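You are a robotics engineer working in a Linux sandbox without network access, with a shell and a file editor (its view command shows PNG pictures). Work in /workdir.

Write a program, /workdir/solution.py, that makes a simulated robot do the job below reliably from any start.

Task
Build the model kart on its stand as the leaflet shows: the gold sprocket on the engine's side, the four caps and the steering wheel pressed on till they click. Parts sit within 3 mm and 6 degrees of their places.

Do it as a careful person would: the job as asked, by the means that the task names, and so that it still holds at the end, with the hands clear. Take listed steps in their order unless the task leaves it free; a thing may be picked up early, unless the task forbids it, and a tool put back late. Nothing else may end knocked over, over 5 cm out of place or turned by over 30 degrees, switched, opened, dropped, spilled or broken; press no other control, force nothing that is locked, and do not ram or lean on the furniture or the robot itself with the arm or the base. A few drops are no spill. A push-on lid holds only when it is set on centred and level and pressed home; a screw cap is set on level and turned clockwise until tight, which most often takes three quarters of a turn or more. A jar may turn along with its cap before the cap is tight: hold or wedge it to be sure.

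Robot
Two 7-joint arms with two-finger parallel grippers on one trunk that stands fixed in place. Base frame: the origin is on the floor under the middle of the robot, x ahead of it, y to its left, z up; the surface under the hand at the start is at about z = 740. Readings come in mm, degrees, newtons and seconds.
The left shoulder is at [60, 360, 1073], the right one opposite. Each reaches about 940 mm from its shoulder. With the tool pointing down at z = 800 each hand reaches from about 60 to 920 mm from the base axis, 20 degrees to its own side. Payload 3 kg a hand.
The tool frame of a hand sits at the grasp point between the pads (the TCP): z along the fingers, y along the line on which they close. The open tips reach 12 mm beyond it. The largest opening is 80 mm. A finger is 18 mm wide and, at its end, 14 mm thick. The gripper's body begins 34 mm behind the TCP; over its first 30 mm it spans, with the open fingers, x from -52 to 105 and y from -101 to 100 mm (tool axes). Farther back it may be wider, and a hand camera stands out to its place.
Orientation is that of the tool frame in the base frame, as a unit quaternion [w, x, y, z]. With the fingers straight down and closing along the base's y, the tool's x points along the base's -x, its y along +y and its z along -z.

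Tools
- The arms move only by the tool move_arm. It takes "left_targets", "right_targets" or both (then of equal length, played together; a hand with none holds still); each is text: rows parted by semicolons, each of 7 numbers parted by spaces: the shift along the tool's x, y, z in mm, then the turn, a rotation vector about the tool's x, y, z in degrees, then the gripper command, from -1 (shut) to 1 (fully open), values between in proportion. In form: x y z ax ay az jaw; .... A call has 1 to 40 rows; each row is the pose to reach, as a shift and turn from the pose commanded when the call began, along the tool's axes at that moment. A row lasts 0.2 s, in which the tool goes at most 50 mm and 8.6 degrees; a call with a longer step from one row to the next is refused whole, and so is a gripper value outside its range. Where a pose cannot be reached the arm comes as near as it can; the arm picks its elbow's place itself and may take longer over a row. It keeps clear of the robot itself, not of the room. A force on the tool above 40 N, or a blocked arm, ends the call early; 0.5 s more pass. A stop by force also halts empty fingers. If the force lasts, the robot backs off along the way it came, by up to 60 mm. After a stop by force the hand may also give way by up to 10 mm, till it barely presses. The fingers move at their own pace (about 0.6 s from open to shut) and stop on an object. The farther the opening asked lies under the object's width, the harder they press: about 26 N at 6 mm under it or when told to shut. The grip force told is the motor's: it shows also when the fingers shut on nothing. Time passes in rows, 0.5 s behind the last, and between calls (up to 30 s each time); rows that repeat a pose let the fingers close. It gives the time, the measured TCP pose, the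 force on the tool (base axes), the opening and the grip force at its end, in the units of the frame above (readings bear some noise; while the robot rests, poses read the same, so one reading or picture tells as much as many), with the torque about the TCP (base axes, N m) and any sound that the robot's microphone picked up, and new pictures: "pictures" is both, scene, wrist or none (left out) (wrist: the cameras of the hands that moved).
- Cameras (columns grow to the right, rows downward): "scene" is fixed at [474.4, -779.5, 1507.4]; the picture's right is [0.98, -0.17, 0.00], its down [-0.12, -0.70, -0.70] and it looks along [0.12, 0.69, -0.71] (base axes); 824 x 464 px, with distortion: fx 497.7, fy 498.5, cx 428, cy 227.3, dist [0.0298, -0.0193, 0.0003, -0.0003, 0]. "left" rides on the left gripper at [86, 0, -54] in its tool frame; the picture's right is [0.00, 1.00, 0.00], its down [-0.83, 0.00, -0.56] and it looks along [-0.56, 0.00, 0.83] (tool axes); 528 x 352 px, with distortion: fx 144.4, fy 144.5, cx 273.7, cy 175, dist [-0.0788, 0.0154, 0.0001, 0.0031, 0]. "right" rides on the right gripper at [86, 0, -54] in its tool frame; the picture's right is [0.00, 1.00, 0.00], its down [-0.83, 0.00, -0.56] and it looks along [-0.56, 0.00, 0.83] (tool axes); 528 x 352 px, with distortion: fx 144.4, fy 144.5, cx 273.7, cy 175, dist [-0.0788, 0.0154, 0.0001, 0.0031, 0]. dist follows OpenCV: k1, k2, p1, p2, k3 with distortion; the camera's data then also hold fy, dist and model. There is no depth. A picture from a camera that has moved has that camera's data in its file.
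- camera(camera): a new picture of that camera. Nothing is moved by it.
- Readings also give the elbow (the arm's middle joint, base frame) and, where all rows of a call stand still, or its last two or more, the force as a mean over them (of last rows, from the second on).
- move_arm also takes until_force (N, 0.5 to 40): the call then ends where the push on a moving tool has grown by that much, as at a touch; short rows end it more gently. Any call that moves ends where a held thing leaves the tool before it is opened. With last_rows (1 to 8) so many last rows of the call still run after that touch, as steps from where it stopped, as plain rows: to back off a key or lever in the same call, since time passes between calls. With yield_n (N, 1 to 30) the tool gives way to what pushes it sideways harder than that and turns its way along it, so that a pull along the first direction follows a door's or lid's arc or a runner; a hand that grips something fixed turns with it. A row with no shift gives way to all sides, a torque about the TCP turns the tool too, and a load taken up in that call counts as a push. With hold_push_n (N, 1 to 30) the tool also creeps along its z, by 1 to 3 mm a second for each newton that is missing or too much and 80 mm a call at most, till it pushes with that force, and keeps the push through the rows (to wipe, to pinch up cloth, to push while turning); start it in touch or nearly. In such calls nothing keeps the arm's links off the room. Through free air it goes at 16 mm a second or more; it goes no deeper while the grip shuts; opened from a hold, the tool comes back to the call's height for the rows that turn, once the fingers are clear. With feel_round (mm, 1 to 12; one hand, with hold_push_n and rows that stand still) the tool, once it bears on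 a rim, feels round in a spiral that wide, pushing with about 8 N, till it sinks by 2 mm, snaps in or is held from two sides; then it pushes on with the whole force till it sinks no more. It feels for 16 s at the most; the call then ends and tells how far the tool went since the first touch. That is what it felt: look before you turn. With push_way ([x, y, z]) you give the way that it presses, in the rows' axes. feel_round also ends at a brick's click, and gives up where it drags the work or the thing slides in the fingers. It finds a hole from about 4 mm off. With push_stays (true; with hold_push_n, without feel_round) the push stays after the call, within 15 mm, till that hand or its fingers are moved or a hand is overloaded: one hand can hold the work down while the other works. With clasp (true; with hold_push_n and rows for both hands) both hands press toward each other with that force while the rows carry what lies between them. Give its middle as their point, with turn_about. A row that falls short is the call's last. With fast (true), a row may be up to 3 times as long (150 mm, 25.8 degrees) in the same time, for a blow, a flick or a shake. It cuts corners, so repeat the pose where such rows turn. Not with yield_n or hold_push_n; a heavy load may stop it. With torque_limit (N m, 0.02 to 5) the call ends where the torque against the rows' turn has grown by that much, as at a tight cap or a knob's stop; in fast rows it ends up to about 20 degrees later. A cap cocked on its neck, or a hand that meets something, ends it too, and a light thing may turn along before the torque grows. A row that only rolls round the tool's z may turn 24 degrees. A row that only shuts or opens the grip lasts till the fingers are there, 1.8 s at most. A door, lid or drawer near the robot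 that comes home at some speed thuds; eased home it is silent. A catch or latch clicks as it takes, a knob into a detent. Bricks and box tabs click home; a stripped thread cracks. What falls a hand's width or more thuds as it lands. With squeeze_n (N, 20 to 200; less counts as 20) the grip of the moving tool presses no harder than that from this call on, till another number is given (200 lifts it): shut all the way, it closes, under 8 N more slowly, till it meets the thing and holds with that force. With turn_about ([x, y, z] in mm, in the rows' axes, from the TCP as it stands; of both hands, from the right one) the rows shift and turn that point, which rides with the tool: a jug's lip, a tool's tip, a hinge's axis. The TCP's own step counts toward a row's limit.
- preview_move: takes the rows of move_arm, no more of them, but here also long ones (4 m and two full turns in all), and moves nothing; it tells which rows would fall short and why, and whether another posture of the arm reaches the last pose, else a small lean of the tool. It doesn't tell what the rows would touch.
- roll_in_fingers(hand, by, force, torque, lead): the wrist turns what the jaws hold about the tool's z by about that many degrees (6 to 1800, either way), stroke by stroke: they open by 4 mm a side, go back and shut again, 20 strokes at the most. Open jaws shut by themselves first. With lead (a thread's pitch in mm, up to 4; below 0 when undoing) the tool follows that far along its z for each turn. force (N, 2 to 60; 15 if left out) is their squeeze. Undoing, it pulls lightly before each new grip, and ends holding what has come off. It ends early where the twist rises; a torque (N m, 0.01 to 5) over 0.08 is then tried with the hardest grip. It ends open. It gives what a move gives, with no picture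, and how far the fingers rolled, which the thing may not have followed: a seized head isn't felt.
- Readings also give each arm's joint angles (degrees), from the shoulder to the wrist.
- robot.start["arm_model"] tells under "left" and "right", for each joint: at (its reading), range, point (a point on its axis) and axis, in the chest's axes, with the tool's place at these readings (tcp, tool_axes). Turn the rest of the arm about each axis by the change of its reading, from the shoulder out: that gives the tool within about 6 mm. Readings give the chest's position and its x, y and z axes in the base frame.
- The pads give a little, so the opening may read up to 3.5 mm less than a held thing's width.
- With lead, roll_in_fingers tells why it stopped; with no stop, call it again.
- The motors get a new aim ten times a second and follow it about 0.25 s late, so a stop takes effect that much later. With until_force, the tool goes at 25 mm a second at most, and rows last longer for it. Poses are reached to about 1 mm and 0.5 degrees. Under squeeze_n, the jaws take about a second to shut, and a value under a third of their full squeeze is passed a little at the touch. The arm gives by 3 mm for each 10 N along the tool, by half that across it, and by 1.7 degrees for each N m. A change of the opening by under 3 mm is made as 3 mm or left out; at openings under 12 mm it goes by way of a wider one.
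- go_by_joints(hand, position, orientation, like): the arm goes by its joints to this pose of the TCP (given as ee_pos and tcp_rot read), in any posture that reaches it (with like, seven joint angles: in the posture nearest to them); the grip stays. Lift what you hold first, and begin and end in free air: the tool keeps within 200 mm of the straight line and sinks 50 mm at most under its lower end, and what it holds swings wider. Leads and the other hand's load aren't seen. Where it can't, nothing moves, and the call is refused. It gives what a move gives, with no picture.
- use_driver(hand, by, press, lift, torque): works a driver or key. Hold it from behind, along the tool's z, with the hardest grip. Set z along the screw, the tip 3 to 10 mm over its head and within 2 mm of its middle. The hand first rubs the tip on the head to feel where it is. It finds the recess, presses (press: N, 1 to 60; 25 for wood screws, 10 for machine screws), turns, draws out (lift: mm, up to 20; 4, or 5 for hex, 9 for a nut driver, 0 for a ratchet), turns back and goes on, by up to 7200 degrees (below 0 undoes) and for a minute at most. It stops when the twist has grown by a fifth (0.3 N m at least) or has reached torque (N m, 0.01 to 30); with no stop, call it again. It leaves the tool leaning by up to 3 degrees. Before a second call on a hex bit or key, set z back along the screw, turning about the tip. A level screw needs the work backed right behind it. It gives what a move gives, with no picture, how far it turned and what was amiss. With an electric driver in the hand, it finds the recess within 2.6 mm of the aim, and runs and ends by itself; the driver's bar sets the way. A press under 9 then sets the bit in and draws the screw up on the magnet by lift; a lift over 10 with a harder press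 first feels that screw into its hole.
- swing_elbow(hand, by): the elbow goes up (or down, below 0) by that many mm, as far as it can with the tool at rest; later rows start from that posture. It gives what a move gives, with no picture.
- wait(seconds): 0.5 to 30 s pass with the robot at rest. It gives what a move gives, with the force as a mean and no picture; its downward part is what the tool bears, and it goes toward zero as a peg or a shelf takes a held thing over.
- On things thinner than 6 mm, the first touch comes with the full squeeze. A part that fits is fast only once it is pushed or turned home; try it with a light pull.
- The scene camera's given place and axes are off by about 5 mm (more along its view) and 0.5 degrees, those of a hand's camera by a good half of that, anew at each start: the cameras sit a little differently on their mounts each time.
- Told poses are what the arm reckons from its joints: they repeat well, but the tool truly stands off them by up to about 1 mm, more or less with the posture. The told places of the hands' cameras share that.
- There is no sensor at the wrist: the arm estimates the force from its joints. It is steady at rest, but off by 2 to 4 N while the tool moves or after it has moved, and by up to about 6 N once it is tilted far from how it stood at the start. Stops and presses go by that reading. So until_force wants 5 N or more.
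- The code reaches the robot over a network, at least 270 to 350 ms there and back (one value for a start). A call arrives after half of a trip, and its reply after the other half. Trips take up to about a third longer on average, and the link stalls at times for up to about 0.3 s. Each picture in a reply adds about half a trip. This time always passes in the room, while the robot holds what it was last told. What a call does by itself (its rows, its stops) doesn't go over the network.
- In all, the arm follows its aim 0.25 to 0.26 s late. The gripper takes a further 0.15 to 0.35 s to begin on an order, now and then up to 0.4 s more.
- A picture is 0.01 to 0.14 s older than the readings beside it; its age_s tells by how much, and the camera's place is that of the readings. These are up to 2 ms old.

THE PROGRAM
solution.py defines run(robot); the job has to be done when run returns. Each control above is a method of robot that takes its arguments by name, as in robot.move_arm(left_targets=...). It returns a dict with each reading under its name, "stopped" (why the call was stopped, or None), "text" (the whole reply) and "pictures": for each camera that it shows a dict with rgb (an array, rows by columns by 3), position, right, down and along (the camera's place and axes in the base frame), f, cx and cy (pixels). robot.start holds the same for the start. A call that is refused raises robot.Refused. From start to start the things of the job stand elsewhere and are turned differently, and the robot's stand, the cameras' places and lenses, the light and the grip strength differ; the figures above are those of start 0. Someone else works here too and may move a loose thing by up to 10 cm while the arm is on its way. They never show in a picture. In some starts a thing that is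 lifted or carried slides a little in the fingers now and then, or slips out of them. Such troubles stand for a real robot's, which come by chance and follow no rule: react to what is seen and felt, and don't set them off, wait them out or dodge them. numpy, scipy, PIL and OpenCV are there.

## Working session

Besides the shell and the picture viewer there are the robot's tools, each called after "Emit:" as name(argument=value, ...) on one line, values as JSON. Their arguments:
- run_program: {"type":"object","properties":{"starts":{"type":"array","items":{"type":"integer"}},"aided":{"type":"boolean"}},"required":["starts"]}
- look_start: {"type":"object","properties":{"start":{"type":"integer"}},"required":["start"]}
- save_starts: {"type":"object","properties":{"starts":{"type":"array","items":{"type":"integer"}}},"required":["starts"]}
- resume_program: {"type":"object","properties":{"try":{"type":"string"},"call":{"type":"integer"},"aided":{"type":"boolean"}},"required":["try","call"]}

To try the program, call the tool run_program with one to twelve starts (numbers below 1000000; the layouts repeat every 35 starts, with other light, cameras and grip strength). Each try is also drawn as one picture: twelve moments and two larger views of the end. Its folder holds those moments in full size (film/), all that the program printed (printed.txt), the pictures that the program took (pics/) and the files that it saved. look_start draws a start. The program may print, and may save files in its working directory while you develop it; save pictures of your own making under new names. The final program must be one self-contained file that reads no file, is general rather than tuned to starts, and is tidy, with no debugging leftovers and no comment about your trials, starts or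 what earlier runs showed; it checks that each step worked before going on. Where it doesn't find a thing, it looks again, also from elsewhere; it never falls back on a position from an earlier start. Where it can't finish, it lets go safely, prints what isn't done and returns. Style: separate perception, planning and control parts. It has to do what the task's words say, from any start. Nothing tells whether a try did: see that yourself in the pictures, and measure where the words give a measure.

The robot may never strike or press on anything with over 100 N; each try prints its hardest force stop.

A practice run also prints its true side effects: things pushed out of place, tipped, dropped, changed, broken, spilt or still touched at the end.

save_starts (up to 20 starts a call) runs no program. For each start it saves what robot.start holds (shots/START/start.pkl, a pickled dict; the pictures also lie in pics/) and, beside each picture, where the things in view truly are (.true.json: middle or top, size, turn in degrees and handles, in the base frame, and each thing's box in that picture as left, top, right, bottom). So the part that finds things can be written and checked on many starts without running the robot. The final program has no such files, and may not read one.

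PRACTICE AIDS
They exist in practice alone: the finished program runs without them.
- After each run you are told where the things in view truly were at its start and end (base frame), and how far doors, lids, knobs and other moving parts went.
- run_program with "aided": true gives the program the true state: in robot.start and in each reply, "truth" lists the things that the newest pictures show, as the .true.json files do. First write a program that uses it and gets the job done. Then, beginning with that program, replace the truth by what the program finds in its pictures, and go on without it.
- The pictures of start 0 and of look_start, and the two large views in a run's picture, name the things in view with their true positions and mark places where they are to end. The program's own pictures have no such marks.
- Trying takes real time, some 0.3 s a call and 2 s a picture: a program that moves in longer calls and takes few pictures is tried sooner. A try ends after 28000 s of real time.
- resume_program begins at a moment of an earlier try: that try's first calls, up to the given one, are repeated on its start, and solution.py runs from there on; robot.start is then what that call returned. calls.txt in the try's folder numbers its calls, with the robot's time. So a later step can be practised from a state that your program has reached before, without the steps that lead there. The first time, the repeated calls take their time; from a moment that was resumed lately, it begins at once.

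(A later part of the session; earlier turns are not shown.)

Emit:
run_program(starts=[275,276,277,278,279,280,281,282,283], aided=false)

```text
start 275: the program ran to its end; ended at 1307 s after 615 calls; force stops 0; side effects: none; picture: runs/051_start275/film.png
truly, at the start (base frame, mm): kart rear axle middle [793.0, 285.0, 770.0], turned -90.0 degrees; kart front wheel middle [718.0, -228.0, 768.0], turned 43.0 degrees; side pod middle [606.0, 168.0, 761.0], turned -90.0 degrees; kart front wheel middle [763.0, -135.0, 769.0], turned -90.0 degrees; side pod middle [605.0, -8.0, 761.0], turned -90.0 degrees; kart seat middle [902.0, 195.0, 779.0], turned -136.0 degrees; kart engine middle [744.0, 385.0, 772.0], turned -58.0 degrees; kart radiator middle [675.0, 345.0, 775.0], turned -144.0 degrees; kart silencer middle [600.0, 371.0, 766.0], turned -111.0 degrees; steering column middle [808.0, -189.0, 776.0], turned -92.0 degrees; kart fuel tank middle [877.0, -231.0, 766.0], turned -52.0 degrees; number panel middle [850.0, -82.0, 777.0], turned 45.0 degrees; nose cone middle [789.0, -389.0, 751.0], turned 92.0 degrees; kart rear bumper middle [802.0, 516.0, 761.0], turned -45.0 degrees; axle cap middle [702.0, 509.0, 753.0], turned 59.0 degrees; kingpin cap middle [837.0, -150.0, 756.0], turned -174.0 degrees
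truly, at the end (base frame, mm): kart rear axle middle [744.0, 164.0, 781.0], turned -90.0 degrees; kart front wheel middle [682.0, 3.0, 779.0], turned 90.0 degrees; side pod middle [670.0, 86.0, 779.0], turned 90.0 degrees; kart front wheel middle [805.0, 3.0, 779.0], turned -90.0 degrees; side pod middle [817.0, 86.0, 779.0], turned -90.0 degrees; kart seat middle [744.0, 119.0, 797.0], turned -90.0 degrees; kart engine middle [703.0, 118.0, 790.0], turned -90.0 degrees; kart radiator middle [785.0, 117.0, 793.0], turned 90.0 degrees; kart silencer middle [743.0, 193.0, 784.0], turned 91.0 degrees; steering column middle [744.0, 63.0, 794.0], turned -90.0 degrees; kart fuel tank middle [743.0, 30.0, 784.0], turned -90.0 degrees; number panel middle [743.0, -3.0, 795.0], turned -91.0 degrees; nose cone middle [744.0, -41.0, 779.0], turned -90.0 degrees; kart rear bumper middle [743.0, 217.0, 782.0], turned -90.0 degrees; axle cap middle [698.0, 164.0, 792.0], turned 90.0 degrees; kingpin cap middle [695.0, 3.0, 793.0], turned -55.0 degrees
The kart is built.

start 276: the program ran to its end; ended at 1143 s after 568 calls; force stops 0; side effects: none; picture: runs/051_start276/film.png
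truly, at the start (base frame, mm): kart rear axle middle [643.0, 235.0, 770.0], turned -90.0 degrees; kart front wheel middle [693.0, -147.0, 768.0], turned -177.0 degrees; side pod middle [456.0, 118.0, 761.0], turned -90.0 degrees; kart front wheel middle [613.0, -185.0, 769.0], turned -90.0 degrees; side pod middle [456.0, -58.0, 761.0], turned -90.0 degrees; kart seat middle [711.0, 327.0, 779.0], turned -90.0 degrees; kart engine middle [633.0, 323.0, 772.0], turned -90.0 degrees; kart radiator middle [557.0, 409.0, 775.0], turned 137.0 degrees; kart silencer middle [412.0, 238.0, 756.0], turned 15.0 degrees; steering column middle [595.0, -229.0, 776.0], turned -178.0 degrees; kart fuel tank middle [736.0, -248.0, 766.0], turned 7.0 degrees; number panel middle [577.0, -279.0, 777.0], turned 11.0 degrees; nose cone middle [616.0, -390.0, 761.0], turned -150.0 degrees; kart rear bumper middle [696.0, 469.0, 761.0], turned 143.0 degrees; axle cap middle [424.0, 380.0, 754.0], turned 18.0 degrees; kingpin cap middle [634.0, -138.0, 756.0], turned 43.0 degrees
truly, at the end (base frame, mm): kart rear axle middle [595.0, 115.0, 781.0], turned -90.0 degrees; kart front wheel middle [534.0, -47.0, 779.0], turned 90.0 degrees; side pod middle [522.0, 36.0, 779.0], turned 90.0 degrees; kart front wheel middle [657.0, -47.0, 779.0], turned -90.0 degrees; side pod middle [669.0, 36.0, 779.0], turned -90.0 degrees; kart seat middle [596.0, 70.0, 797.0], turned -90.0 degrees; kart engine middle [556.0, 68.0, 790.0], turned -90.0 degrees; kart radiator middle [636.0, 68.0, 793.0], turned 90.0 degrees; kart silencer middle [596.0, 143.0, 784.0], turned 90.0 degrees; steering column middle [595.0, 13.0, 794.0], turned -89.0 degrees; kart fuel tank middle [596.0, -20.0, 784.0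], turned 90.0 degrees; number panel middle [595.0, -53.0, 795.0], turned -90.0 degrees; nose cone middle [595.0, -91.0, 779.0], turned -90.0 degrees; kart rear bumper middle [596.0, 167.0, 782.0], turned 90.0 degrees; axle cap middle [549.0, 115.0, 792.0], turned 90.0 degrees; kingpin cap middle [643.0, -46.0, 793.0], turned -137.0 degrees
The kart is built.

start 277: the program ran to its end; ended at 1119 s after 552 calls; force stops 0; side effects: none; picture: runs/051_start277/film.png
truly, at the start (base frame, mm): kart rear axle middle [743.0, 135.0, 770.0], turned -90.0 degrees; kart front wheel middle [813.0, -210.0, 768.0], turned 67.0 degrees; side pod middle [556.0, 18.0, 761.0], turned -90.0 degrees; kart front wheel middle [713.0, -285.0, 769.0], turned -90.0 degrees; side pod middle [555.0, -158.0, 761.0], turned -90.0 degrees; kart seat middle [900.0, 215.0, 769.0], turned 175.0 degrees; kart engine middle [766.0, 224.0, 772.0], turned 176.0 degrees; kart radiator middle [580.0, 224.0, 775.0], turned -35.0 degrees; kart silencer middle [502.0, 236.0, 748.0], turned -41.0 degrees; steering column middle [733.0, -335.0, 776.0], turned 139.0 degrees; kart fuel tank middle [794.0, -376.0, 766.0], turned -102.0 degrees; number panel middle [643.0, -335.0, 777.0], turned -6.0 degrees; nose cone middle [625.0, -437.0, 761.0], turned 106.0 degrees; kart rear bumper middle [722.0, 338.0, 764.0], turned 55.0 degrees; axle cap middle [569.0, 322.0, 756.0], turned 132.0 degrees; kingpin cap middle [762.0, -183.0, 756.0], turned -161.0 degrees
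truly, at the end (base frame, mm): kart rear axle middle [695.0, 15.0, 781.0], turned -90.0 degrees; kart front wheel middle [756.0, -147.0, 779.0], turned -90.0 degrees; side pod middle [622.0, -63.0, 779.0], turned 90.0 degrees; kart front wheel middle [633.0, -147.0, 779.0], turned 90.0 degrees; side pod middle [769.0, -64.0, 779.0], turned -90.0 degrees; kart seat middle [695.0, -30.0, 797.0], turned -90.0 degrees; kart engine middle [655.0, -32.0, 790.0], turned -90.0 degrees; kart radiator middle [736.0, -33.0, 793.0], turned -90.0 degrees; kart silencer middle [696.0, 44.0, 784.0], turned 91.0 degrees; steering column middle [695.0, -87.0, 794.0], turned -90.0 degrees; kart fuel tank middle [695.0, -120.0, 784.0], turned -90.0 degrees; number panel middle [695.0, -153.0, 795.0], turned -91.0 degrees; nose cone middle [694.0, -191.0, 779.0], turned -90.0 degrees; kart rear bumper middle [696.0, 67.0, 782.0], turned -90.0 degrees; axle cap middle [741.0, 14.0, 792.0], turned -90.0 degrees; kingpin cap middle [647.0, -146.0, 793.0], turned -86.0 degrees
The kart is built.

start 278: the program ran to its end; ended at 1532 s after 686 calls; force stops 0; side effects: none; picture: runs/051_start278/film.png
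truly, at the start (base frame, mm): kart rear axle middle [918.0, 123.0, 760.0], turned 1.0 degrees; kart front wheel middle [816.0, -118.0, 768.0], turned 94.0 degrees; side pod middle [556.0, 118.0, 761.0], turned -90.0 degrees; kart front wheel middle [713.0, -185.0, 769.0], turned -90.0 degrees; side pod middle [555.0, -58.0, 761.0], turned -90.0 degrees; kart seat middle [813.0, 306.0, 779.0], turned -168.0 degrees; kart engine middle [738.0, 297.0, 772.0], turned 116.0 degrees; kart radiator middle [514.0, 219.0, 765.0], turned 75.0 degrees; kart silencer middle [709.0, 476.0, 748.0], turned 67.0 degrees; steering column middle [714.0, -241.0, 776.0], turned 68.0 degrees; kart fuel tank middle [799.0, -276.0, 766.0], turned 13.0 degrees; number panel middle [681.0, -300.0, 777.0], turned -56.0 degrees; nose cone middle [665.0, -418.0, 752.0], turned -70.0 degrees; kart rear bumper middle [745.0, 415.0, 764.0], turned -90.0 degrees; axle cap middle [768.0, 466.0, 747.0], turned -165.0 degrees; kingpin cap middle [793.0, -216.0, 756.0], turned 179.0 degrees
truly, at the end (base frame, mm): kart rear axle middle [695.0, 114.0, 781.0], turned 90.0 degrees; kart front wheel middle [633.0, -46.0, 779.0], turned 90.0 degrees; side pod middle [622.0, 37.0, 779.0], turned 90.0 degrees; kart front wheel middle [757.0, -46.0, 779.0], turned -89.0 degrees; side pod middle [769.0, 36.0, 779.0], turned -91.0 degrees; kart seat middle [696.0, 70.0, 797.0], turned -90.0 degrees; kart engine middle [656.0, 68.0, 790.0], turned -91.0 degrees; kart radiator middle [736.0, 67.0, 793.0], turned -90.0 degrees; kart silencer middle [696.0, 143.0, 784.0], turned 90.0 degrees; steering column middle [695.0, 13.0, 794.0], turned -90.0 degrees; kart fuel tank middle [695.0, -20.0, 784.0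], turned 90.0 degrees; number panel middle [695.0, -54.0, 795.0], turned -91.0 degrees; nose cone middle [695.0, -92.0, 779.0], turned -90.0 degrees; kart rear bumper middle [696.0, 167.0, 782.0], turned 90.0 degrees; axle cap middle [649.0, 114.0, 792.0], turned 90.0 degrees; kingpin cap middle [647.0, -47.0, 793.0], turned -136.0 degrees
The kart is built.

start 279: the program ran to its end; ended at 1158 s after 585 calls; force stops 0; side effects: none; picture: runs/051_start279/film.png
truly, at the start (base frame, mm): kart rear axle middle [879.0, 324.0, 766.0], turned -75.0 degrees; kart front wheel middle [833.0, -148.0, 768.0], turned 159.0 degrees; side pod middle [556.0, 118.0, 761.0], turned -90.0 degrees; kart front wheel middle [819.0, -208.0, 768.0], turned 80.0 degrees; side pod middle [555.0, -58.0, 761.0], turned -90.0 degrees; kart seat middle [913.0, 89.0, 764.0], turned -164.0 degrees; kart engine middle [722.0, 294.0, 772.0], turned -19.0 degrees; kart radiator middle [742.0, 238.0, 775.0], turned 137.0 degrees; kart silencer middle [639.0, 356.0, 766.0], turned 147.0 degrees; steering column middle [696.0, -234.0, 776.0], turned -117.0 degrees; kart fuel tank middle [750.0, -132.0, 766.0], turned 104.0 degrees; number panel middle [655.0, -264.0, 777.0], turned -90.0 degrees; nose cone middle [671.0, -371.0, 761.0], turned 15.0 degrees; kart rear bumper middle [831.0, 467.0, 754.0], turned 74.0 degrees; axle cap middle [597.0, 428.0, 756.0], turned -158.0 degrees; kingpin cap middle [601.0, -306.0, 756.0], turned -128.0 degrees
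truly, at the end (base frame, mm): kart rear axle middle [696.0, 115.0, 781.0], turned -90.0 degrees; kart front wheel middle [634.0, -46.0, 779.0], turned 88.0 degrees; side pod middle [622.0, 36.0, 779.0], turned 90.0 degrees; kart front wheel middle [757.0, -47.0, 779.0], turned -89.0 degrees; side pod middle [769.0, 37.0, 779.0], turned -90.0 degrees; kart seat middle [696.0, 69.0, 797.0], turned -90.0 degrees; kart engine middle [656.0, 68.0, 790.0], turned -90.0 degrees; kart radiator middle [737.0, 68.0, 793.0], turned 90.0 degrees; kart silencer middle [696.0, 143.0, 784.0], turned -90.0 degrees; steering column middle [696.0, 13.0, 794.0], turned -90.0 degrees; kart fuel tank middle [696.0, -20.0, 784.0], turned 90.0 degrees; number panel middle [696.0, -54.0, 795.0], turned -90.0 degrees; nose cone middle [696.0, -91.0, 779.0], turned -89.0 degrees; kart rear bumper middle [696.0, 167.0, 782.0], turned -90.0 degrees; axle cap middle [742.0, 114.0, 792.0], turned -90.0 degrees; kingpin cap middle [648.0, -47.0, 793.0], turned 142.0 degrees
The kart is built.

start 280: the program ran to its end; ended at 1126 s after 544 calls; force stops 0; side effects: none; picture: runs/051_start280/film.png
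truly, at the start (base frame, mm): kart rear axle middle [743.0, 235.0, 770.0], turned -90.0 degrees; kart front wheel middle [829.0, -199.0, 768.0], turned 125.0 degrees; side pod middle [556.0, 118.0, 761.0], turned -90.0 degrees; kart front wheel middle [826.0, -88.0, 768.0], turned -103.0 degrees; side pod middle [555.0, -58.0, 761.0], turned -90.0 degrees; kart seat middle [848.0, 308.0, 779.0], turned -4.0 degrees; kart engine middle [732.0, 312.0, 772.0], turned -149.0 degrees; kart radiator middle [613.0, 359.0, 775.0], turned 28.0 degrees; kart silencer middle [659.0, 326.0, 766.0], turned 0.0 degrees; steering column middle [760.0, -245.0, 776.0], turned 88.0 degrees; kart fuel tank middle [811.0, -265.0, 766.0], turned -90.0 degrees; number panel middle [632.0, -301.0, 777.0], turned -146.0 degrees; nose cone middle [657.0, -405.0, 759.0], turned 27.0 degrees; kart rear bumper middle [745.0, 415.0, 764.0], turned -90.0 degrees; axle cap middle [521.0, 19.0, 753.0], turned 146.0 degrees; kingpin cap middle [724.0, -175.0, 756.0], turned 73.0 degrees
truly, at the end (base frame, mm): kart rear axle middle [695.0, 114.0, 781.0], turned -90.0 degrees; kart front wheel middle [757.0, -47.0, 779.0], turned -91.0 degrees; side pod middle [622.0, 36.0, 779.0], turned 90.0 degrees; kart front wheel middle [634.0, -47.0, 779.0], turned 90.0 degrees; side pod middle [769.0, 37.0, 779.0], turned -90.0 degrees; kart seat middle [695.0, 69.0, 797.0], turned -90.0 degrees; kart engine middle [655.0, 68.0, 790.0], turned -89.0 degrees; kart radiator middle [736.0, 67.0, 793.0], turned 91.0 degrees; kart silencer middle [695.0, 143.0, 784.0], turned 91.0 degrees; steering column middle [695.0, 13.0, 794.0], turned -90.0 degrees; kart fuel tank middle [696.0, -19.0, 784.0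], turned -90.0 degrees; number panel middle [695.0, -53.0, 795.0], turned -90.0 degrees; nose cone middle [696.0, -91.0, 779.0], turned -90.0 degrees; kart rear bumper middle [695.0, 167.0, 782.0], turned -90.0 degrees; axle cap middle [649.0, 114.0, 792.0], turned -91.0 degrees; kingpin cap middle [743.0, -46.0, 793.0], turned -108.0 degrees
The kart is built.

start 281: the program ran to its end; ended at 1053 s after 531 calls; force stops 0; side effects: none; picture: runs/051_start281/film.png
truly, at the start (base frame, mm): kart rear axle middle [693.0, 285.0, 770.0], turned -90.0 degrees; kart front wheel middle [750.0, -135.0, 769.0], turned -90.0 degrees; side pod middle [465.0, 245.0, 753.0], turned -82.0 degrees; kart front wheel middle [663.0, -135.0, 769.0], turned -90.0 degrees; side pod middle [506.0, -8.0, 761.0], turned -90.0 degrees; kart seat middle [761.0, 377.0, 779.0], turned -90.0 degrees; kart engine middle [687.0, 397.0, 772.0], turned 100.0 degrees; kart radiator middle [571.0, 386.0, 775.0], turned 18.0 degrees; kart silencer middle [530.0, 531.0, 748.0], turned -123.0 degrees; steering column middle [653.0, -247.0, 776.0], turned -114.0 degrees; kart fuel tank middle [757.0, -193.0, 766.0], turned -96.0 degrees; number panel middle [614.0, -192.0, 777.0], turned 147.0 degrees; nose cone middle [754.0, -283.0, 761.0], turned -104.0 degrees; kart rear bumper middle [671.0, 522.0, 760.0], turned 58.0 degrees; axle cap middle [486.0, 385.0, 756.0], turned 30.0 degrees; kingpin cap middle [758.0, -13.0, 756.0], turned -43.0 degrees
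truly, at the end (base frame, mm): kart rear axle middle [646.0, 164.0, 781.0], turned -90.0 degrees; kart front wheel middle [706.0, 3.0, 779.0], turned -90.0 degrees; side pod middle [572.0, 87.0, 779.0], turned 90.0 degrees; kart front wheel middle [583.0, 4.0, 779.0], turned 90.0 degrees; side pod middle [719.0, 86.0, 779.0], turned -90.0 degrees; kart seat middle [646.0, 120.0, 797.0], turned -90.0 degrees; kart engine middle [606.0, 119.0, 790.0], turned -90.0 degrees; kart radiator middle [686.0, 118.0, 793.0], turned 90.0 degrees; kart silencer middle [646.0, 194.0, 784.0], turned 90.0 degrees; steering column middle [645.0, 63.0, 794.0], turned -90.0 degrees; kart fuel tank middle [645.0, 31.0, 784.0], turned -90.0 degrees; number panel middle [645.0, -2.0, 795.0], turned -91.0 degrees; nose cone middle [645.0, -41.0, 779.0], turned -90.0 degrees; kart rear bumper middle [646.0, 217.0, 782.0], turned -90.0 degrees; axle cap middle [599.0, 165.0, 792.0], turned 90.0 degrees; kingpin cap middle [597.0, 4.0, 793.0], turned -59.0 degrees
The kart is built.

start 282: the program ran to its end; ended at 1328 s after 630 calls; force stops 0; side effects: none; picture: runs/051_start282/film.png
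truly, at the start (base frame, mm): kart rear axle middle [743.0, 235.0, 770.0], turned -90.0 degrees; kart front wheel middle [801.0, -143.0, 768.0], turned 14.0 degrees; side pod middle [516.0, 330.0, 753.0], turned -95.0 degrees; kart front wheel middle [743.0, -180.0, 768.0], turned 2.0 degrees; side pod middle [555.0, -58.0, 761.0], turned -90.0 degrees; kart seat middle [893.0, 304.0, 770.0], turned -168.0 degrees; kart engine middle [720.0, 323.0, 772.0], turned 12.0 degrees; kart radiator middle [812.0, 368.0, 775.0], turned -91.0 degrees; kart silencer middle [690.0, 479.0, 748.0], turned -104.0 degrees; steering column middle [700.0, -248.0, 776.0], turned -26.0 degrees; kart fuel tank middle [792.0, -285.0, 766.0], turned -137.0 degrees; number panel middle [820.0, -58.0, 777.0], turned 75.0 degrees; nose cone middle [683.0, -403.0, 758.0], turned 57.0 degrees; kart rear bumper middle [569.0, 458.0, 763.0], turned 7.0 degrees; axle cap middle [515.0, 166.0, 747.0], turned -132.0 degrees; kingpin cap middle [652.0, -307.0, 756.0], turned -147.0 degrees
truly, at the end (base frame, mm): kart rear axle middle [696.0, 115.0, 781.0], turned -90.0 degrees; kart front wheel middle [634.0, -46.0, 779.0], turned 90.0 degrees; side pod middle [622.0, 37.0, 779.0], turned 90.0 degrees; kart front wheel middle [757.0, -46.0, 779.0], turned -90.0 degrees; side pod middle [769.0, 37.0, 779.0], turned -90.0 degrees; kart seat middle [696.0, 70.0, 797.0], turned -90.0 degrees; kart engine middle [656.0, 69.0, 790.0], turned -90.0 degrees; kart radiator middle [737.0, 68.0, 793.0], turned 90.0 degrees; kart silencer middle [695.0, 144.0, 784.0], turned 90.0 degrees; steering column middle [695.0, 14.0, 794.0], turned -91.0 degrees; kart fuel tank middle [695.0, -19.0, 784.0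], turned 90.0 degrees; number panel middle [696.0, -53.0, 795.0], turned -90.0 degrees; nose cone middle [695.0, -90.0, 779.0], turned -90.0 degrees; kart rear bumper middle [696.0, 168.0, 782.0], turned -90.0 degrees; axle cap middle [650.0, 115.0, 792.0], turned 90.0 degrees; kingpin cap middle [744.0, -46.0, 793.0], turned -148.0 degrees
The kart is built.

start 283: the program ran to its end; ended at 1081 s after 530 calls; force stops 0; side effects: none; picture: runs/051_start283/film.png
truly, at the start (base frame, mm): kart rear axle middle [643.0, 185.0, 770.0], turned -90.0 degrees; kart front wheel middle [691.0, -338.0, 768.0], turned -10.0 degrees; side pod middle [456.0, 68.0, 761.0], turned -90.0 degrees; kart front wheel middle [716.0, -140.0, 768.0], turned 170.0 degrees; side pod middle [455.0, -108.0, 761.0], turned -90.0 degrees; kart seat middle [727.0, 119.0, 779.0], turned 168.0 degrees; kart engine middle [604.0, 316.0, 772.0], turned -12.0 degrees; kart radiator middle [460.0, 298.0, 775.0], turned -56.0 degrees; kart silencer middle [527.0, 415.0, 756.0], turned -86.0 degrees; steering column middle [628.0, -327.0, 776.0], turned 100.0 degrees; kart fuel tank middle [737.0, -303.0, 766.0], turned -91.0 degrees; number panel middle [661.0, -200.0, 777.0], turned 139.0 degrees; nose cone middle [521.0, -433.0, 761.0], turned 165.0 degrees; kart rear bumper middle [645.0, 365.0, 764.0], turned -90.0 degrees; axle cap middle [517.0, 257.0, 756.0], turned -119.0 degrees; kingpin cap middle [611.0, -220.0, 756.0], turned 150.0 degrees
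truly, at the end (base frame, mm): kart rear axle middle [595.0, 64.0, 781.0], turned -90.0 degrees; kart front wheel middle [534.0, -97.0, 779.0], turned 90.0 degrees; side pod middle [522.0, -13.0, 779.0], turned 90.0 degrees; kart front wheel middle [657.0, -97.0, 779.0], turned -90.0 degrees; side pod middle [668.0, -14.0, 779.0], turned -90.0 degrees; kart seat middle [596.0, 19.0, 797.0], turned -90.0 degrees; kart engine middle [555.0, 18.0, 790.0], turned -91.0 degrees; kart radiator middle [637.0, 17.0, 793.0], turned 90.0 degrees; kart silencer middle [595.0, 94.0, 784.0], turned 90.0 degrees; steering column middle [595.0, -37.0, 794.0], turned -90.0 degrees; kart fuel tank middle [595.0, -70.0, 784.0], turned -90.0 degrees; number panel middle [596.0, -103.0, 795.0], turned -90.0 degrees; nose cone middle [595.0, -141.0, 779.0], turned -90.0 degrees; kart rear bumper middle [595.0, 117.0, 782.0], turned 90.0 degrees; axle cap middle [641.0, 64.0, 792.0], turned 90.0 degrees; kingpin cap middle [547.0, -97.0, 793.0], turned -90.0 degrees
The kart is built.
```

```bash
cd /workdir; export OMP_NUM_THREADS=1 OPENBLAS_NUM_THREADS=1; python endpics.py 051; cat endpics.py | head -40
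```

```text
gold pixels [engine side, radiator side] 275:[508   0] 276:[269   0] 277:[392   0] 278:[789   0] 279:[444   0] 280:[573   0] 281:[400   0] 282:[286   0] 283:[423   0]
# python endpics.py PREFIX : per run, the last picture that best shows the rear axle (engine side is at the left of each row of numbers)
import glob,sys,cv2,numpy as np,json,pickle
from kart import *
from devlib import virt
T=pickle.load(open('v/chassis_by_layout.pkl','rb')); ims=[]; out=[]
for d in sorted(sum((glob.glob('runs/%s*'%a) for a in sys.argv[1:]),[])):
    s=int(d.split('start')[1]); C=T[s%35]; rows=[]
    for f in sorted(glob.glob(d+'/pics/*.json'),key=lambda g:int(g.split('/')[-1].split('_')[0]))[-12:]:
        c=json.load(open(f)); c['rgb']=cv2.imread(f[:-4]+'png')[...,::-1].copy(); r,g,b=c['rgb'].astype(float).transpose(2,0,1)+1; gold=(r>g)&(r<1.5*g)&(g>1.9*b)&(r>60); n=[]
        for side in (-1,1):
            loc=carry(inverse(camera_pose(c)),C+[side*28,81,18]); x,y=Lens(c).project(loc).astype(int); k=int(12*c['f']/max(loc[2],50))
            n.append(int(gold[max(y-k,0):y+k,max(x-k,0):x+k].sum()) if 0<x<528 and 0<y<272 and loc[2]>0 else 0)
        rows.append((max(n),n,c))
    _,n,c=max(rows,key=lambda r:r[0]); out.append('%d:%s'%(s,np.sum([r[1] for r in rows],0)))
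    im=virt(c,C+[0,50,20],100,260,1.3,.75)[0]; cv2.putText(im,str(s),(2,14),0,.5,(255,255,255),2); ims.append(im)
print('gold pixels [engine side, radiator side]',*out); n=min(5,len(ims))
while len(ims)%n: ims.append(0*ims[0])
cv2.imwrite('v/a.png',np.vstack([np.hstack(ims[i:i+n]) for i in range(0,len(ims),n)]))
```

View /workdir/v/a.png

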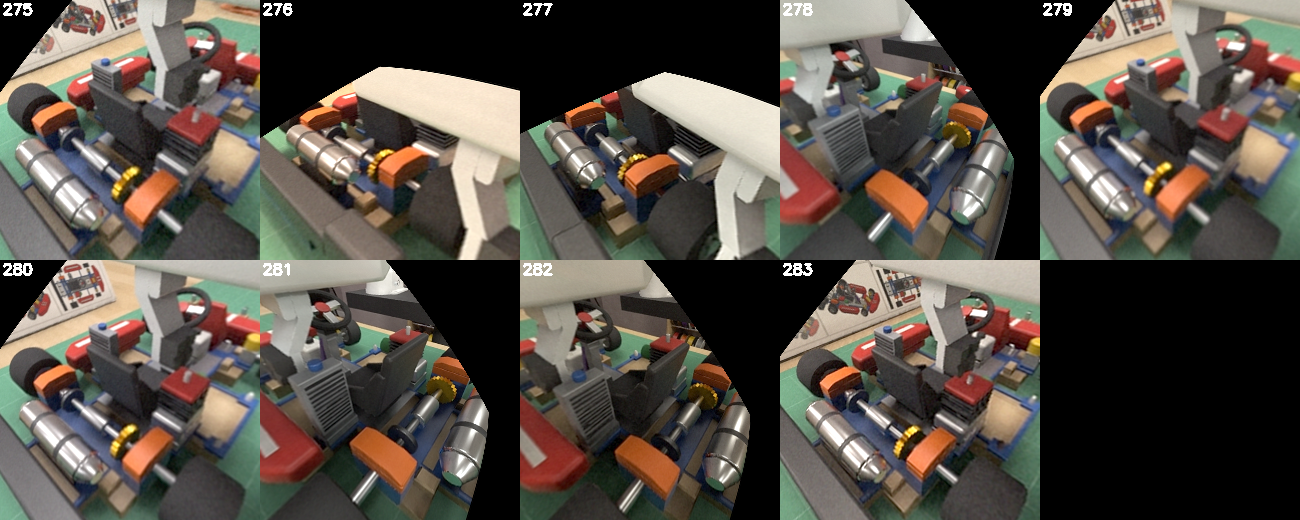

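Emit:
run_program(starts=[284,285,286,287,288,289,290,291,292], aided=false)

```text
start 284: the program ran to its end; ended at 1375 s after 611 calls; force stops 0; side effects: none; picture: runs/052_start284/film.png
truly, at the start (base frame, mm): kart rear axle middle [793.0, 135.0, 770.0], turned -90.0 degrees; kart front wheel middle [850.0, -285.0, 769.0], turned -90.0 degrees; side pod middle [548.0, -7.0, 753.0], turned 90.0 degrees; kart front wheel middle [847.0, -227.0, 768.0], turned -103.0 degrees; side pod middle [605.0, -158.0, 761.0], turned -90.0 degrees; kart seat middle [932.0, 210.0, 773.0], turned -104.0 degrees; kart engine middle [829.0, 259.0, 772.0], turned 162.0 degrees; kart radiator middle [787.0, 386.0, 753.0], turned 173.0 degrees; kart silencer middle [733.0, 255.0, 766.0], turned -12.0 degrees; steering column middle [781.0, -336.0, 776.0], turned -70.0 degrees; kart fuel tank middle [884.0, -362.0, 766.0], turned 94.0 degrees; number panel middle [715.0, -333.0, 777.0], turned 86.0 degrees; nose cone middle [784.0, -520.0, 752.0], turned 61.0 degrees; kart rear bumper middle [795.0, 315.0, 764.0], turned -90.0 degrees; axle cap middle [583.0, 132.0, 756.0], turned 79.0 degrees; kingpin cap middle [807.0, -277.0, 756.0], turned 102.0 degrees
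truly, at the end (base frame, mm): kart rear axle middle [746.0, 15.0, 781.0], turned -90.0 degrees; kart front wheel middle [807.0, -146.0, 779.0], turned -90.0 degrees; side pod middle [672.0, -63.0, 779.0], turned 90.0 degrees; kart front wheel middle [683.0, -146.0, 779.0], turned 90.0 degrees; side pod middle [819.0, -63.0, 779.0], turned -90.0 degrees; kart seat middle [745.0, -30.0, 797.0], turned -90.0 degrees; kart engine middle [705.0, -31.0, 790.0], turned -90.0 degrees; kart radiator middle [786.0, -32.0, 793.0], turned -90.0 degrees; kart silencer middle [745.0, 44.0, 784.0], turned -90.0 degrees; steering column middle [745.0, -86.0, 794.0], turned -90.0 degrees; kart fuel tank middle [745.0, -119.0, 784.0], turned 90.0 degrees; number panel middle [745.0, -152.0, 795.0], turned -90.0 degrees; nose cone middle [745.0, -190.0, 779.0], turned -90.0 degrees; kart rear bumper middle [745.0, 68.0, 782.0], turned -90.0 degrees; axle cap middle [699.0, 15.0, 792.0], turned -90.0 degrees; kingpin cap middle [793.0, -146.0, 793.0], turned 87.0 degrees
The kart is built.

start 285: the program ran to its end; ended at 1137 s after 567 calls; force stops 0; side effects: none; picture: runs/052_start285/film.png
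truly, at the start (base frame, mm): kart rear axle middle [693.0, 135.0, 770.0], turned -90.0 degrees; kart front wheel middle [740.0, -249.0, 768.0], turned -111.0 degrees; side pod middle [506.0, 18.0, 761.0], turned -90.0 degrees; kart front wheel middle [663.0, -285.0, 769.0], turned -90.0 degrees; side pod middle [775.0, -157.0, 761.0], turned 106.0 degrees; kart seat middle [761.0, 227.0, 779.0], turned -90.0 degrees; kart engine middle [705.0, 203.0, 772.0], turned 73.0 degrees; kart radiator middle [825.0, 271.0, 765.0], turned -4.0 degrees; kart silencer middle [580.0, 208.0, 766.0], turned -32.0 degrees; steering column middle [700.0, -418.0, 776.0], turned 36.0 degrees; kart fuel tank middle [761.0, -365.0, 766.0], turned -90.0 degrees; number panel middle [599.0, -395.0, 777.0], turned -2.0 degrees; nose cone middle [711.0, -525.0, 752.0], turned -117.0 degrees; kart rear bumper middle [641.0, 332.0, 764.0], turned 69.0 degrees; axle cap middle [468.0, 120.0, 752.0], turned 161.0 degrees; kingpin cap middle [635.0, -332.0, 756.0], turned 62.0 degrees
truly, at the end (base frame, mm): kart rear axle middle [645.0, 16.0, 781.0], turned -90.0 degrees; kart front wheel middle [707.0, -146.0, 779.0], turned -90.0 degrees; side pod middle [572.0, -63.0, 779.0], turned 90.0 degrees; kart front wheel middle [583.0, -146.0, 779.0], turned 90.0 degrees; side pod middle [718.0, -62.0, 779.0], turned -90.0 degrees; kart seat middle [645.0, -30.0, 797.0], turned -90.0 degrees; kart engine middle [605.0, -31.0, 790.0], turned -91.0 degrees; kart radiator middle [686.0, -31.0, 793.0], turned 90.0 degrees; kart silencer middle [645.0, 44.0, 784.0], turned 90.0 degrees; steering column middle [645.0, -86.0, 794.0], turned -90.0 degrees; kart fuel tank middle [645.0, -119.0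, 784.0], turned -91.0 degrees; number panel middle [645.0, -152.0, 795.0], turned -90.0 degrees; nose cone middle [644.0, -191.0, 779.0], turned -90.0 degrees; kart rear bumper middle [645.0, 68.0, 782.0], turned -90.0 degrees; axle cap middle [599.0, 15.0, 792.0], turned 91.0 degrees; kingpin cap middle [693.0, -146.0, 793.0], turned 75.0 degrees
The kart is built.

start 286: the program ran to its end; ended at 1286 s after 603 calls; force stops 0; side effects: none; picture: runs/052_start286/film.png
truly, at the start (base frame, mm): kart rear axle middle [693.0, 185.0, 770.0], turned -90.0 degrees; kart front wheel middle [788.0, -201.0, 768.0], turned 144.0 degrees; side pod middle [506.0, 68.0, 761.0], turned -90.0 degrees; kart front wheel middle [705.0, -272.0, 768.0], turned 13.0 degrees; side pod middle [505.0, -108.0, 761.0], turned -90.0 degrees; kart seat middle [794.0, 274.0, 779.0], turned 96.0 degrees; kart engine middle [643.0, 258.0, 772.0], turned 92.0 degrees; kart radiator middle [761.0, 451.0, 747.0], turned -63.0 degrees; kart silencer middle [447.0, 387.0, 748.0], turned 153.0 degrees; steering column middle [706.0, -350.0, 776.0], turned 126.0 degrees; kart fuel tank middle [665.0, -172.0, 766.0], turned -61.0 degrees; number panel middle [609.0, -281.0, 777.0], turned 166.0 degrees; nose cone middle [713.0, -459.0, 758.0], turned -26.0 degrees; kart rear bumper middle [619.0, 415.0, 760.0], turned 59.0 degrees; axle cap middle [476.0, 313.0, 755.0], turned 151.0 degrees; kingpin cap middle [584.0, -345.0, 756.0], turned 36.0 degrees
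truly, at the end (base frame, mm): kart rear axle middle [646.0, 65.0, 781.0], turned -90.0 degrees; kart front wheel middle [707.0, -97.0, 779.0], turned -90.0 degrees; side pod middle [572.0, -13.0, 779.0], turned 90.0 degrees; kart front wheel middle [584.0, -97.0, 779.0], turned 90.0 degrees; side pod middle [719.0, -13.0, 779.0], turned -90.0 degrees; kart seat middle [646.0, 19.0, 797.0], turned -90.0 degrees; kart engine middle [606.0, 18.0, 790.0], turned -90.0 degrees; kart radiator middle [686.0, 18.0, 793.0], turned 90.0 degrees; kart silencer middle [645.0, 94.0, 784.0], turned -91.0 degrees; steering column middle [646.0, -37.0, 794.0], turned -91.0 degrees; kart fuel tank middle [646.0, -70.0, 784.0], turned 90.0 degrees; number panel middle [645.0, -103.0, 795.0], turned -90.0 degrees; nose cone middle [645.0, -141.0, 779.0], turned -90.0 degrees; kart rear bumper middle [646.0, 118.0, 782.0], turned -90.0 degrees; axle cap middle [600.0, 65.0, 792.0], turned -90.0 degrees; kingpin cap middle [693.0, -96.0, 793.0], turned 36.0 degrees
The kart is built.

start 287: the program ran to its end; ended at 1244 s after 579 calls; force stops 0; side effects: none; picture: runs/052_start287/film.png
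truly, at the start (base frame, mm): kart rear axle middle [693.0, 185.0, 770.0], turned -90.0 degrees; kart front wheel middle [775.0, -265.0, 768.0], turned -145.0 degrees; side pod middle [464.0, 215.0, 753.0], turned -82.0 degrees; kart front wheel middle [689.0, -250.0, 768.0], turned -158.0 degrees; side pod middle [505.0, -108.0, 761.0], turned -90.0 degrees; kart seat middle [838.0, 288.0, 769.0], turned 25.0 degrees; kart engine middle [662.0, 325.0, 772.0], turned -160.0 degrees; kart radiator middle [770.0, 397.0, 775.0], turned 175.0 degrees; kart silencer middle [666.0, 417.0, 756.0], turned 126.0 degrees; steering column middle [691.0, -348.0, 776.0], turned -161.0 degrees; kart fuel tank middle [615.0, -341.0, 766.0], turned 121.0 degrees; number panel middle [608.0, -284.0, 777.0], turned -23.0 degrees; nose cone middle [628.0, -464.0, 757.0], turned 14.0 degrees; kart rear bumper middle [595.0, 352.0, 764.0], turned -2.0 degrees; axle cap middle [483.0, 394.0, 756.0], turned -18.0 degrees; kingpin cap middle [733.0, -139.0, 756.0], turned -121.0 degrees
truly, at the end (base frame, mm): kart rear axle middle [646.0, 65.0, 781.0], turned -90.0 degrees; kart front wheel middle [583.0, -96.0, 779.0], turned 90.0 degrees; side pod middle [572.0, -13.0, 779.0], turned 90.0 degrees; kart front wheel middle [707.0, -96.0, 779.0], turned -90.0 degrees; side pod middle [719.0, -13.0, 779.0], turned -90.0 degrees; kart seat middle [645.0, 20.0, 797.0], turned -91.0 degrees; kart engine middle [605.0, 19.0, 790.0], turned -89.0 degrees; kart radiator middle [686.0, 18.0, 793.0], turned 90.0 degrees; kart silencer middle [645.0, 94.0, 784.0], turned 90.0 degrees; steering column middle [645.0, -36.0, 794.0], turned -90.0 degrees; kart fuel tank middle [645.0, -69.0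, 784.0], turned -90.0 degrees; number panel middle [645.0, -102.0, 795.0], turned -90.0 degrees; nose cone middle [645.0, -141.0, 779.0], turned -90.0 degrees; kart rear bumper middle [645.0, 118.0, 782.0], turned 90.0 degrees; axle cap middle [691.0, 65.0, 792.0], turned -90.0 degrees; kingpin cap middle [597.0, -96.0, 793.0], turned 74.0 degrees
The kart is built.

start 288: the program ran to its end; ended at 1195 s after 572 calls; force stops 0; side effects: none; picture: runs/052_start288/film.png
truly, at the start (base frame, mm): kart rear axle middle [793.0, 85.0, 770.0], turned -90.0 degrees; kart front wheel middle [850.0, -335.0, 769.0], turned -90.0 degrees; side pod middle [567.0, 131.0, 753.0], turned -98.0 degrees; kart front wheel middle [874.0, -262.0, 768.0], turned -122.0 degrees; side pod middle [605.0, -208.0, 761.0], turned -90.0 degrees; kart seat middle [861.0, 177.0, 779.0], turned -90.0 degrees; kart engine middle [771.0, 149.0, 772.0], turned 86.0 degrees; kart radiator middle [655.0, 331.0, 747.0], turned -100.0 degrees; kart silencer middle [690.0, 203.0, 766.0], turned 141.0 degrees; steering column middle [817.0, -410.0, 776.0], turned 60.0 degrees; kart fuel tank middle [869.0, -399.0, 766.0], turned 171.0 degrees; number panel middle [733.0, -419.0, 777.0], turned -29.0 degrees; nose cone middle [722.0, -555.0, 759.0], turned 29.0 degrees; kart rear bumper middle [768.0, 297.0, 764.0], turned 73.0 degrees; axle cap middle [563.0, -174.0, 747.0], turned -93.0 degrees; kingpin cap middle [808.0, -268.0, 756.0], turned -49.0 degrees
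truly, at the end (base frame, mm): kart rear axle middle [744.0, -36.0, 781.0], turned -90.0 degrees; kart front wheel middle [806.0, -196.0, 779.0], turned -90.0 degrees; side pod middle [671.0, -113.0, 779.0], turned 90.0 degrees; kart front wheel middle [683.0, -197.0, 779.0], turned 90.0 degrees; side pod middle [818.0, -113.0, 779.0], turned -90.0 degrees; kart seat middle [745.0, -81.0, 797.0], turned -90.0 degrees; kart engine middle [705.0, -82.0, 790.0], turned -90.0 degrees; kart radiator middle [786.0, -82.0, 793.0], turned 90.0 degrees; kart silencer middle [745.0, -7.0, 784.0], turned 91.0 degrees; steering column middle [745.0, -137.0, 794.0], turned -91.0 degrees; kart fuel tank middle [745.0, -170.0, 784.0], turned -90.0 degrees; number panel middle [745.0, -203.0, 795.0], turned -90.0 degrees; nose cone middle [744.0, -241.0, 779.0], turned -90.0 degrees; kart rear bumper middle [744.0, 18.0, 782.0], turned -90.0 degrees; axle cap middle [791.0, -36.0, 792.0], turned -90.0 degrees; kingpin cap middle [793.0, -197.0, 793.0], turned 115.0 degrees
The kart is built.

start 289: the program ran to its end; ended at 1985 s after 930 calls; force stops 0; side effects: none; picture: runs/052_start289/film.png
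truly, at the start (base frame, mm): kart rear axle middle [593.0, 85.0, 770.0], turned -90.0 degrees; kart front wheel middle [650.0, -335.0, 769.0], turned -90.0 degrees; side pod middle [405.0, -32.0, 761.0], turned -90.0 degrees; kart front wheel middle [563.0, -335.0, 769.0], turned -90.0 degrees; side pod middle [405.0, -208.0, 761.0], turned -90.0 degrees; kart seat middle [691.0, 20.0, 779.0], turned 157.0 degrees; kart engine middle [551.0, 199.0, 772.0], turned -69.0 degrees; kart radiator middle [392.0, 162.0, 775.0], turned -4.0 degrees; kart silencer middle [509.0, 176.0, 766.0], turned 0.0 degrees; steering column middle [593.0, -449.0, 776.0], turned 95.0 degrees; kart fuel tank middle [646.0, -417.0, 766.0], turned 52.0 degrees; number panel middle [495.0, -452.0, 777.0], turned 178.0 degrees; nose cone middle [540.0, -564.0, 752.0], turned -96.0 degrees; kart rear bumper middle [553.0, 257.0, 764.0], turned -91.0 degrees; axle cap middle [362.0, -117.0, 747.0], turned -57.0 degrees; kingpin cap middle [643.0, -253.0, 756.0], turned -74.0 degrees
truly, at the end (base frame, mm): kart rear axle middle [546.0, -35.0, 781.0], turned -90.0 degrees; kart front wheel middle [484.0, -195.0, 779.0], turned 87.0 degrees; side pod middle [618.0, -113.0, 779.0], turned -90.0 degrees; kart front wheel middle [607.0, -195.0, 779.0], turned -88.0 degrees; side pod middle [472.0, -113.0, 779.0], turned 90.0 degrees; kart seat middle [545.0, -80.0, 797.0], turned -90.0 degrees; kart engine middle [505.0, -81.0, 790.0], turned -90.0 degrees; kart radiator middle [587.0, -82.0, 793.0], turned -89.0 degrees; kart silencer middle [545.0, -6.0, 784.0], turned 90.0 degrees; steering column middle [545.0, -136.0, 794.0], turned -90.0 degrees; kart fuel tank middle [545.0, -169.0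, 784.0], turned 90.0 degrees; number panel middle [545.0, -202.0, 795.0], turned -89.0 degrees; nose cone middle [545.0, -241.0, 779.0], turned -90.0 degrees; kart rear bumper middle [545.0, 18.0, 782.0], turned 90.0 degrees; axle cap middle [591.0, -35.0, 792.0], turned -90.0 degrees; kingpin cap middle [593.0, -196.0, 793.0], turned -58.0 degrees
The kart is built.

start 290: the program ran to its end; ended at 1324 s after 650 calls; force stops 0; side effects: none; picture: runs/052_start290/film.png
truly, at the start (base frame, mm): kart rear axle middle [666.0, 215.0, 770.0], turned 0.0 degrees; kart front wheel middle [632.0, -209.0, 768.0], turned 90.0 degrees; side pod middle [406.0, 118.0, 761.0], turned -90.0 degrees; kart front wheel middle [563.0, -185.0, 769.0], turned -90.0 degrees; side pod middle [405.0, -58.0, 761.0], turned -90.0 degrees; kart seat middle [753.0, 333.0, 769.0], turned 28.0 degrees; kart engine middle [542.0, 324.0, 772.0], turned 72.0 degrees; kart radiator middle [763.0, 418.0, 747.0], turned -12.0 degrees; kart silencer middle [390.0, 423.0, 766.0], turned 107.0 degrees; steering column middle [585.0, -265.0, 776.0], turned -90.0 degrees; kart fuel tank middle [653.0, -148.0, 766.0], turned -66.0 degrees; number panel middle [483.0, -296.0, 777.0], turned 44.0 degrees; nose cone middle [631.0, -414.0, 757.0], turned -33.0 degrees; kart rear bumper middle [588.0, 444.0, 764.0], turned 86.0 degrees; axle cap middle [397.0, 322.0, 756.0], turned 53.0 degrees; kingpin cap middle [531.0, -277.0, 756.0], turned 129.0 degrees
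truly, at the end (base frame, mm): kart rear axle middle [545.0, 115.0, 781.0], turned -90.0 degrees; kart front wheel middle [483.0, -46.0, 779.0], turned 90.0 degrees; side pod middle [472.0, 37.0, 779.0], turned 90.0 degrees; kart front wheel middle [606.0, -46.0, 779.0], turned -91.0 degrees; side pod middle [618.0, 37.0, 779.0], turned -90.0 degrees; kart seat middle [545.0, 70.0, 797.0], turned -90.0 degrees; kart engine middle [505.0, 69.0, 790.0], turned -90.0 degrees; kart radiator middle [586.0, 69.0, 793.0], turned -90.0 degrees; kart silencer middle [545.0, 144.0, 784.0], turned 90.0 degrees; steering column middle [545.0, 14.0, 794.0], turned -90.0 degrees; kart fuel tank middle [545.0, -19.0, 784.0], turned -90.0 degrees; number panel middle [545.0, -52.0, 795.0], turned -90.0 degrees; nose cone middle [545.0, -91.0, 779.0], turned -90.0 degrees; kart rear bumper middle [545.0, 168.0, 782.0], turned 90.0 degrees; axle cap middle [499.0, 115.0, 792.0], turned 91.0 degrees; kingpin cap middle [593.0, -46.0, 793.0], turned 144.0 degrees
The kart is built.

start 291: the program ran to its end; ended at 1272 s after 613 calls; force stops 0; side effects: none; picture: runs/052_start291/film.png
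truly, at the start (base frame, mm): kart rear axle middle [823.0, 206.0, 760.0], turned 170.0 degrees; kart front wheel middle [738.0, -116.0, 768.0], turned 56.0 degrees; side pod middle [456.0, 168.0, 761.0], turned -90.0 degrees; kart front wheel middle [672.0, -110.0, 768.0], turned 74.0 degrees; side pod middle [455.0, -8.0, 761.0], turned -90.0 degrees; kart seat middle [638.0, 268.0, 779.0], turned -179.0 degrees; kart engine middle [637.0, 339.0, 772.0], turned 21.0 degrees; kart radiator middle [442.0, 392.0, 775.0], turned 42.0 degrees; kart silencer middle [575.0, 375.0, 766.0], turned -15.0 degrees; steering column middle [663.0, -216.0, 776.0], turned 139.0 degrees; kart fuel tank middle [732.0, -198.0, 766.0], turned -31.0 degrees; number panel middle [531.0, -193.0, 777.0], turned -126.0 degrees; nose cone middle [635.0, -323.0, 761.0], turned 12.0 degrees; kart rear bumper middle [674.0, 495.0, 764.0], turned -19.0 degrees; axle cap middle [476.0, 517.0, 747.0], turned -123.0 degrees; kingpin cap middle [529.0, -128.0, 756.0], turned -90.0 degrees
truly, at the end (base frame, mm): kart rear axle middle [595.0, 164.0, 781.0], turned 90.0 degrees; kart front wheel middle [656.0, 3.0, 779.0], turned -90.0 degrees; side pod middle [522.0, 87.0, 779.0], turned 90.0 degrees; kart front wheel middle [533.0, 4.0, 779.0], turned 90.0 degrees; side pod middle [669.0, 86.0, 779.0], turned -91.0 degrees; kart seat middle [595.0, 119.0, 797.0], turned -90.0 degrees; kart engine middle [555.0, 118.0, 790.0], turned -91.0 degrees; kart radiator middle [636.0, 118.0, 793.0], turned 90.0 degrees; kart silencer middle [596.0, 194.0, 784.0], turned 90.0 degrees; steering column middle [595.0, 64.0, 794.0], turned -90.0 degrees; kart fuel tank middle [595.0, 31.0, 784.0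], turned -90.0 degrees; number panel middle [595.0, -3.0, 795.0], turned -89.0 degrees; nose cone middle [594.0, -41.0, 779.0], turned -90.0 degrees; kart rear bumper middle [595.0, 218.0, 782.0], turned 90.0 degrees; axle cap middle [549.0, 165.0, 792.0], turned -90.0 degrees; kingpin cap middle [547.0, 4.0, 793.0], turned 29.0 degrees
The kart is built.

start 292: the program ran to its end; ended at 1098 s after 532 calls; force stops 0; side effects: none; picture: runs/052_start292/film.png
truly, at the start (base frame, mm): kart rear axle middle [643.0, 85.0, 770.0], turned -90.0 degrees; kart front wheel middle [717.0, -336.0, 768.0], turned 1.0 degrees; side pod middle [455.0, -32.0, 761.0], turned -90.0 degrees; kart front wheel middle [613.0, -335.0, 769.0], turned -90.0 degrees; side pod middle [455.0, -208.0, 761.0], turned -90.0 degrees; kart seat middle [711.0, 177.0, 779.0], turned -90.0 degrees; kart engine middle [601.0, 243.0, 772.0], turned 74.0 degrees; kart radiator middle [564.0, 152.0, 775.0], turned 22.0 degrees; kart silencer middle [413.0, 171.0, 756.0], turned -21.0 degrees; steering column middle [642.0, -388.0, 776.0], turned 163.0 degrees; kart fuel tank middle [692.0, -401.0, 766.0], turned -4.0 degrees; number panel middle [547.0, -450.0, 777.0], turned 52.0 degrees; nose cone middle [626.0, -527.0, 761.0], turned 80.0 degrees; kart rear bumper middle [478.0, 316.0, 761.0], turned -130.0 degrees; axle cap middle [413.0, -91.0, 747.0], turned -75.0 degrees; kingpin cap middle [525.0, -384.0, 756.0], turned 110.0 degrees
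truly, at the end (base frame, mm): kart rear axle middle [595.0, -36.0, 781.0], turned -90.0 degrees; kart front wheel middle [657.0, -197.0, 779.0], turned -90.0 degrees; side pod middle [522.0, -113.0, 779.0], turned 90.0 degrees; kart front wheel middle [533.0, -196.0, 779.0], turned 90.0 degrees; side pod middle [669.0, -114.0, 779.0], turned -90.0 degrees; kart seat middle [595.0, -80.0, 797.0], turned -90.0 degrees; kart engine middle [555.0, -82.0, 790.0], turned -91.0 degrees; kart radiator middle [636.0, -83.0, 793.0], turned 90.0 degrees; kart silencer middle [595.0, -6.0, 784.0], turned 90.0 degrees; steering column middle [595.0, -137.0, 794.0], turned -90.0 degrees; kart fuel tank middle [595.0, -170.0, 784.0], turned 89.0 degrees; number panel middle [595.0, -203.0, 795.0], turned -90.0 degrees; nose cone middle [594.0, -241.0, 779.0], turned -90.0 degrees; kart rear bumper middle [596.0, 17.0, 782.0], turned 90.0 degrees; axle cap middle [549.0, -35.0, 792.0], turned 90.0 degrees; kingpin cap middle [643.0, -197.0, 793.0], turned 156.0 degrees
The kart is built.
```

```bash
cd /workdir; export OMP_NUM_THREADS=1 OPENBLAS_NUM_THREADS=1; python endpics.py 052; ls runs/052_start289 runs/052_start289/film; sed -n 66,82p runs/052_start289/calls.txt | cut -c1-220; cat runs/05[12]_*/calls.txt | sed 's/[-0-9.]\+/N/g' | cut -c1-100 | sed 's/\(N \)\+/N /g' | awk '{print $3,$4,$5,$6}' | sort | uniq -c | sort -rn | head -20
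```

```text
gold pixels [engine side, radiator side] 284:[214   0] 285:[432   0] 286:[538   0] 287:[138   0] 288:[299   0] 289:[379   0] 290:[443   0] 291:[350   0] 292:[206   0]
runs/052_start289:
calls.txt
film
film.png
pics
printed.txt
solution.py

runs/052_start289/film:
00_0s.png
01_61s.png
02_127s.png
03_203s.png
04_326s.png
05_455s.png
06_707s.png
07_921s.png
08_1138s.png
09_1404s.png
10_1640s.png
11_1985s.png
66 92.0 s camera
67 127.1 s move_arm
68 127.4 s camera
69 129.4 s move_arm
70 129.7 s camera
71 133.4 s move_arm
72 135.6 s move_arm
73 135.9 s camera
74 138.5 s move_arm
75 139.9 s move_arm
76 141.7 s move_arm
77 142.9 s move_arm
78 143.2 s camera
79 145.6 s move_arm
80 147.4 s move_arm
81 147.7 s camera
82 150.0 s move_arm
   7374 move_arm   
   3483 camera   
     34 swing_elbow   
      7 go_by_joints   
```

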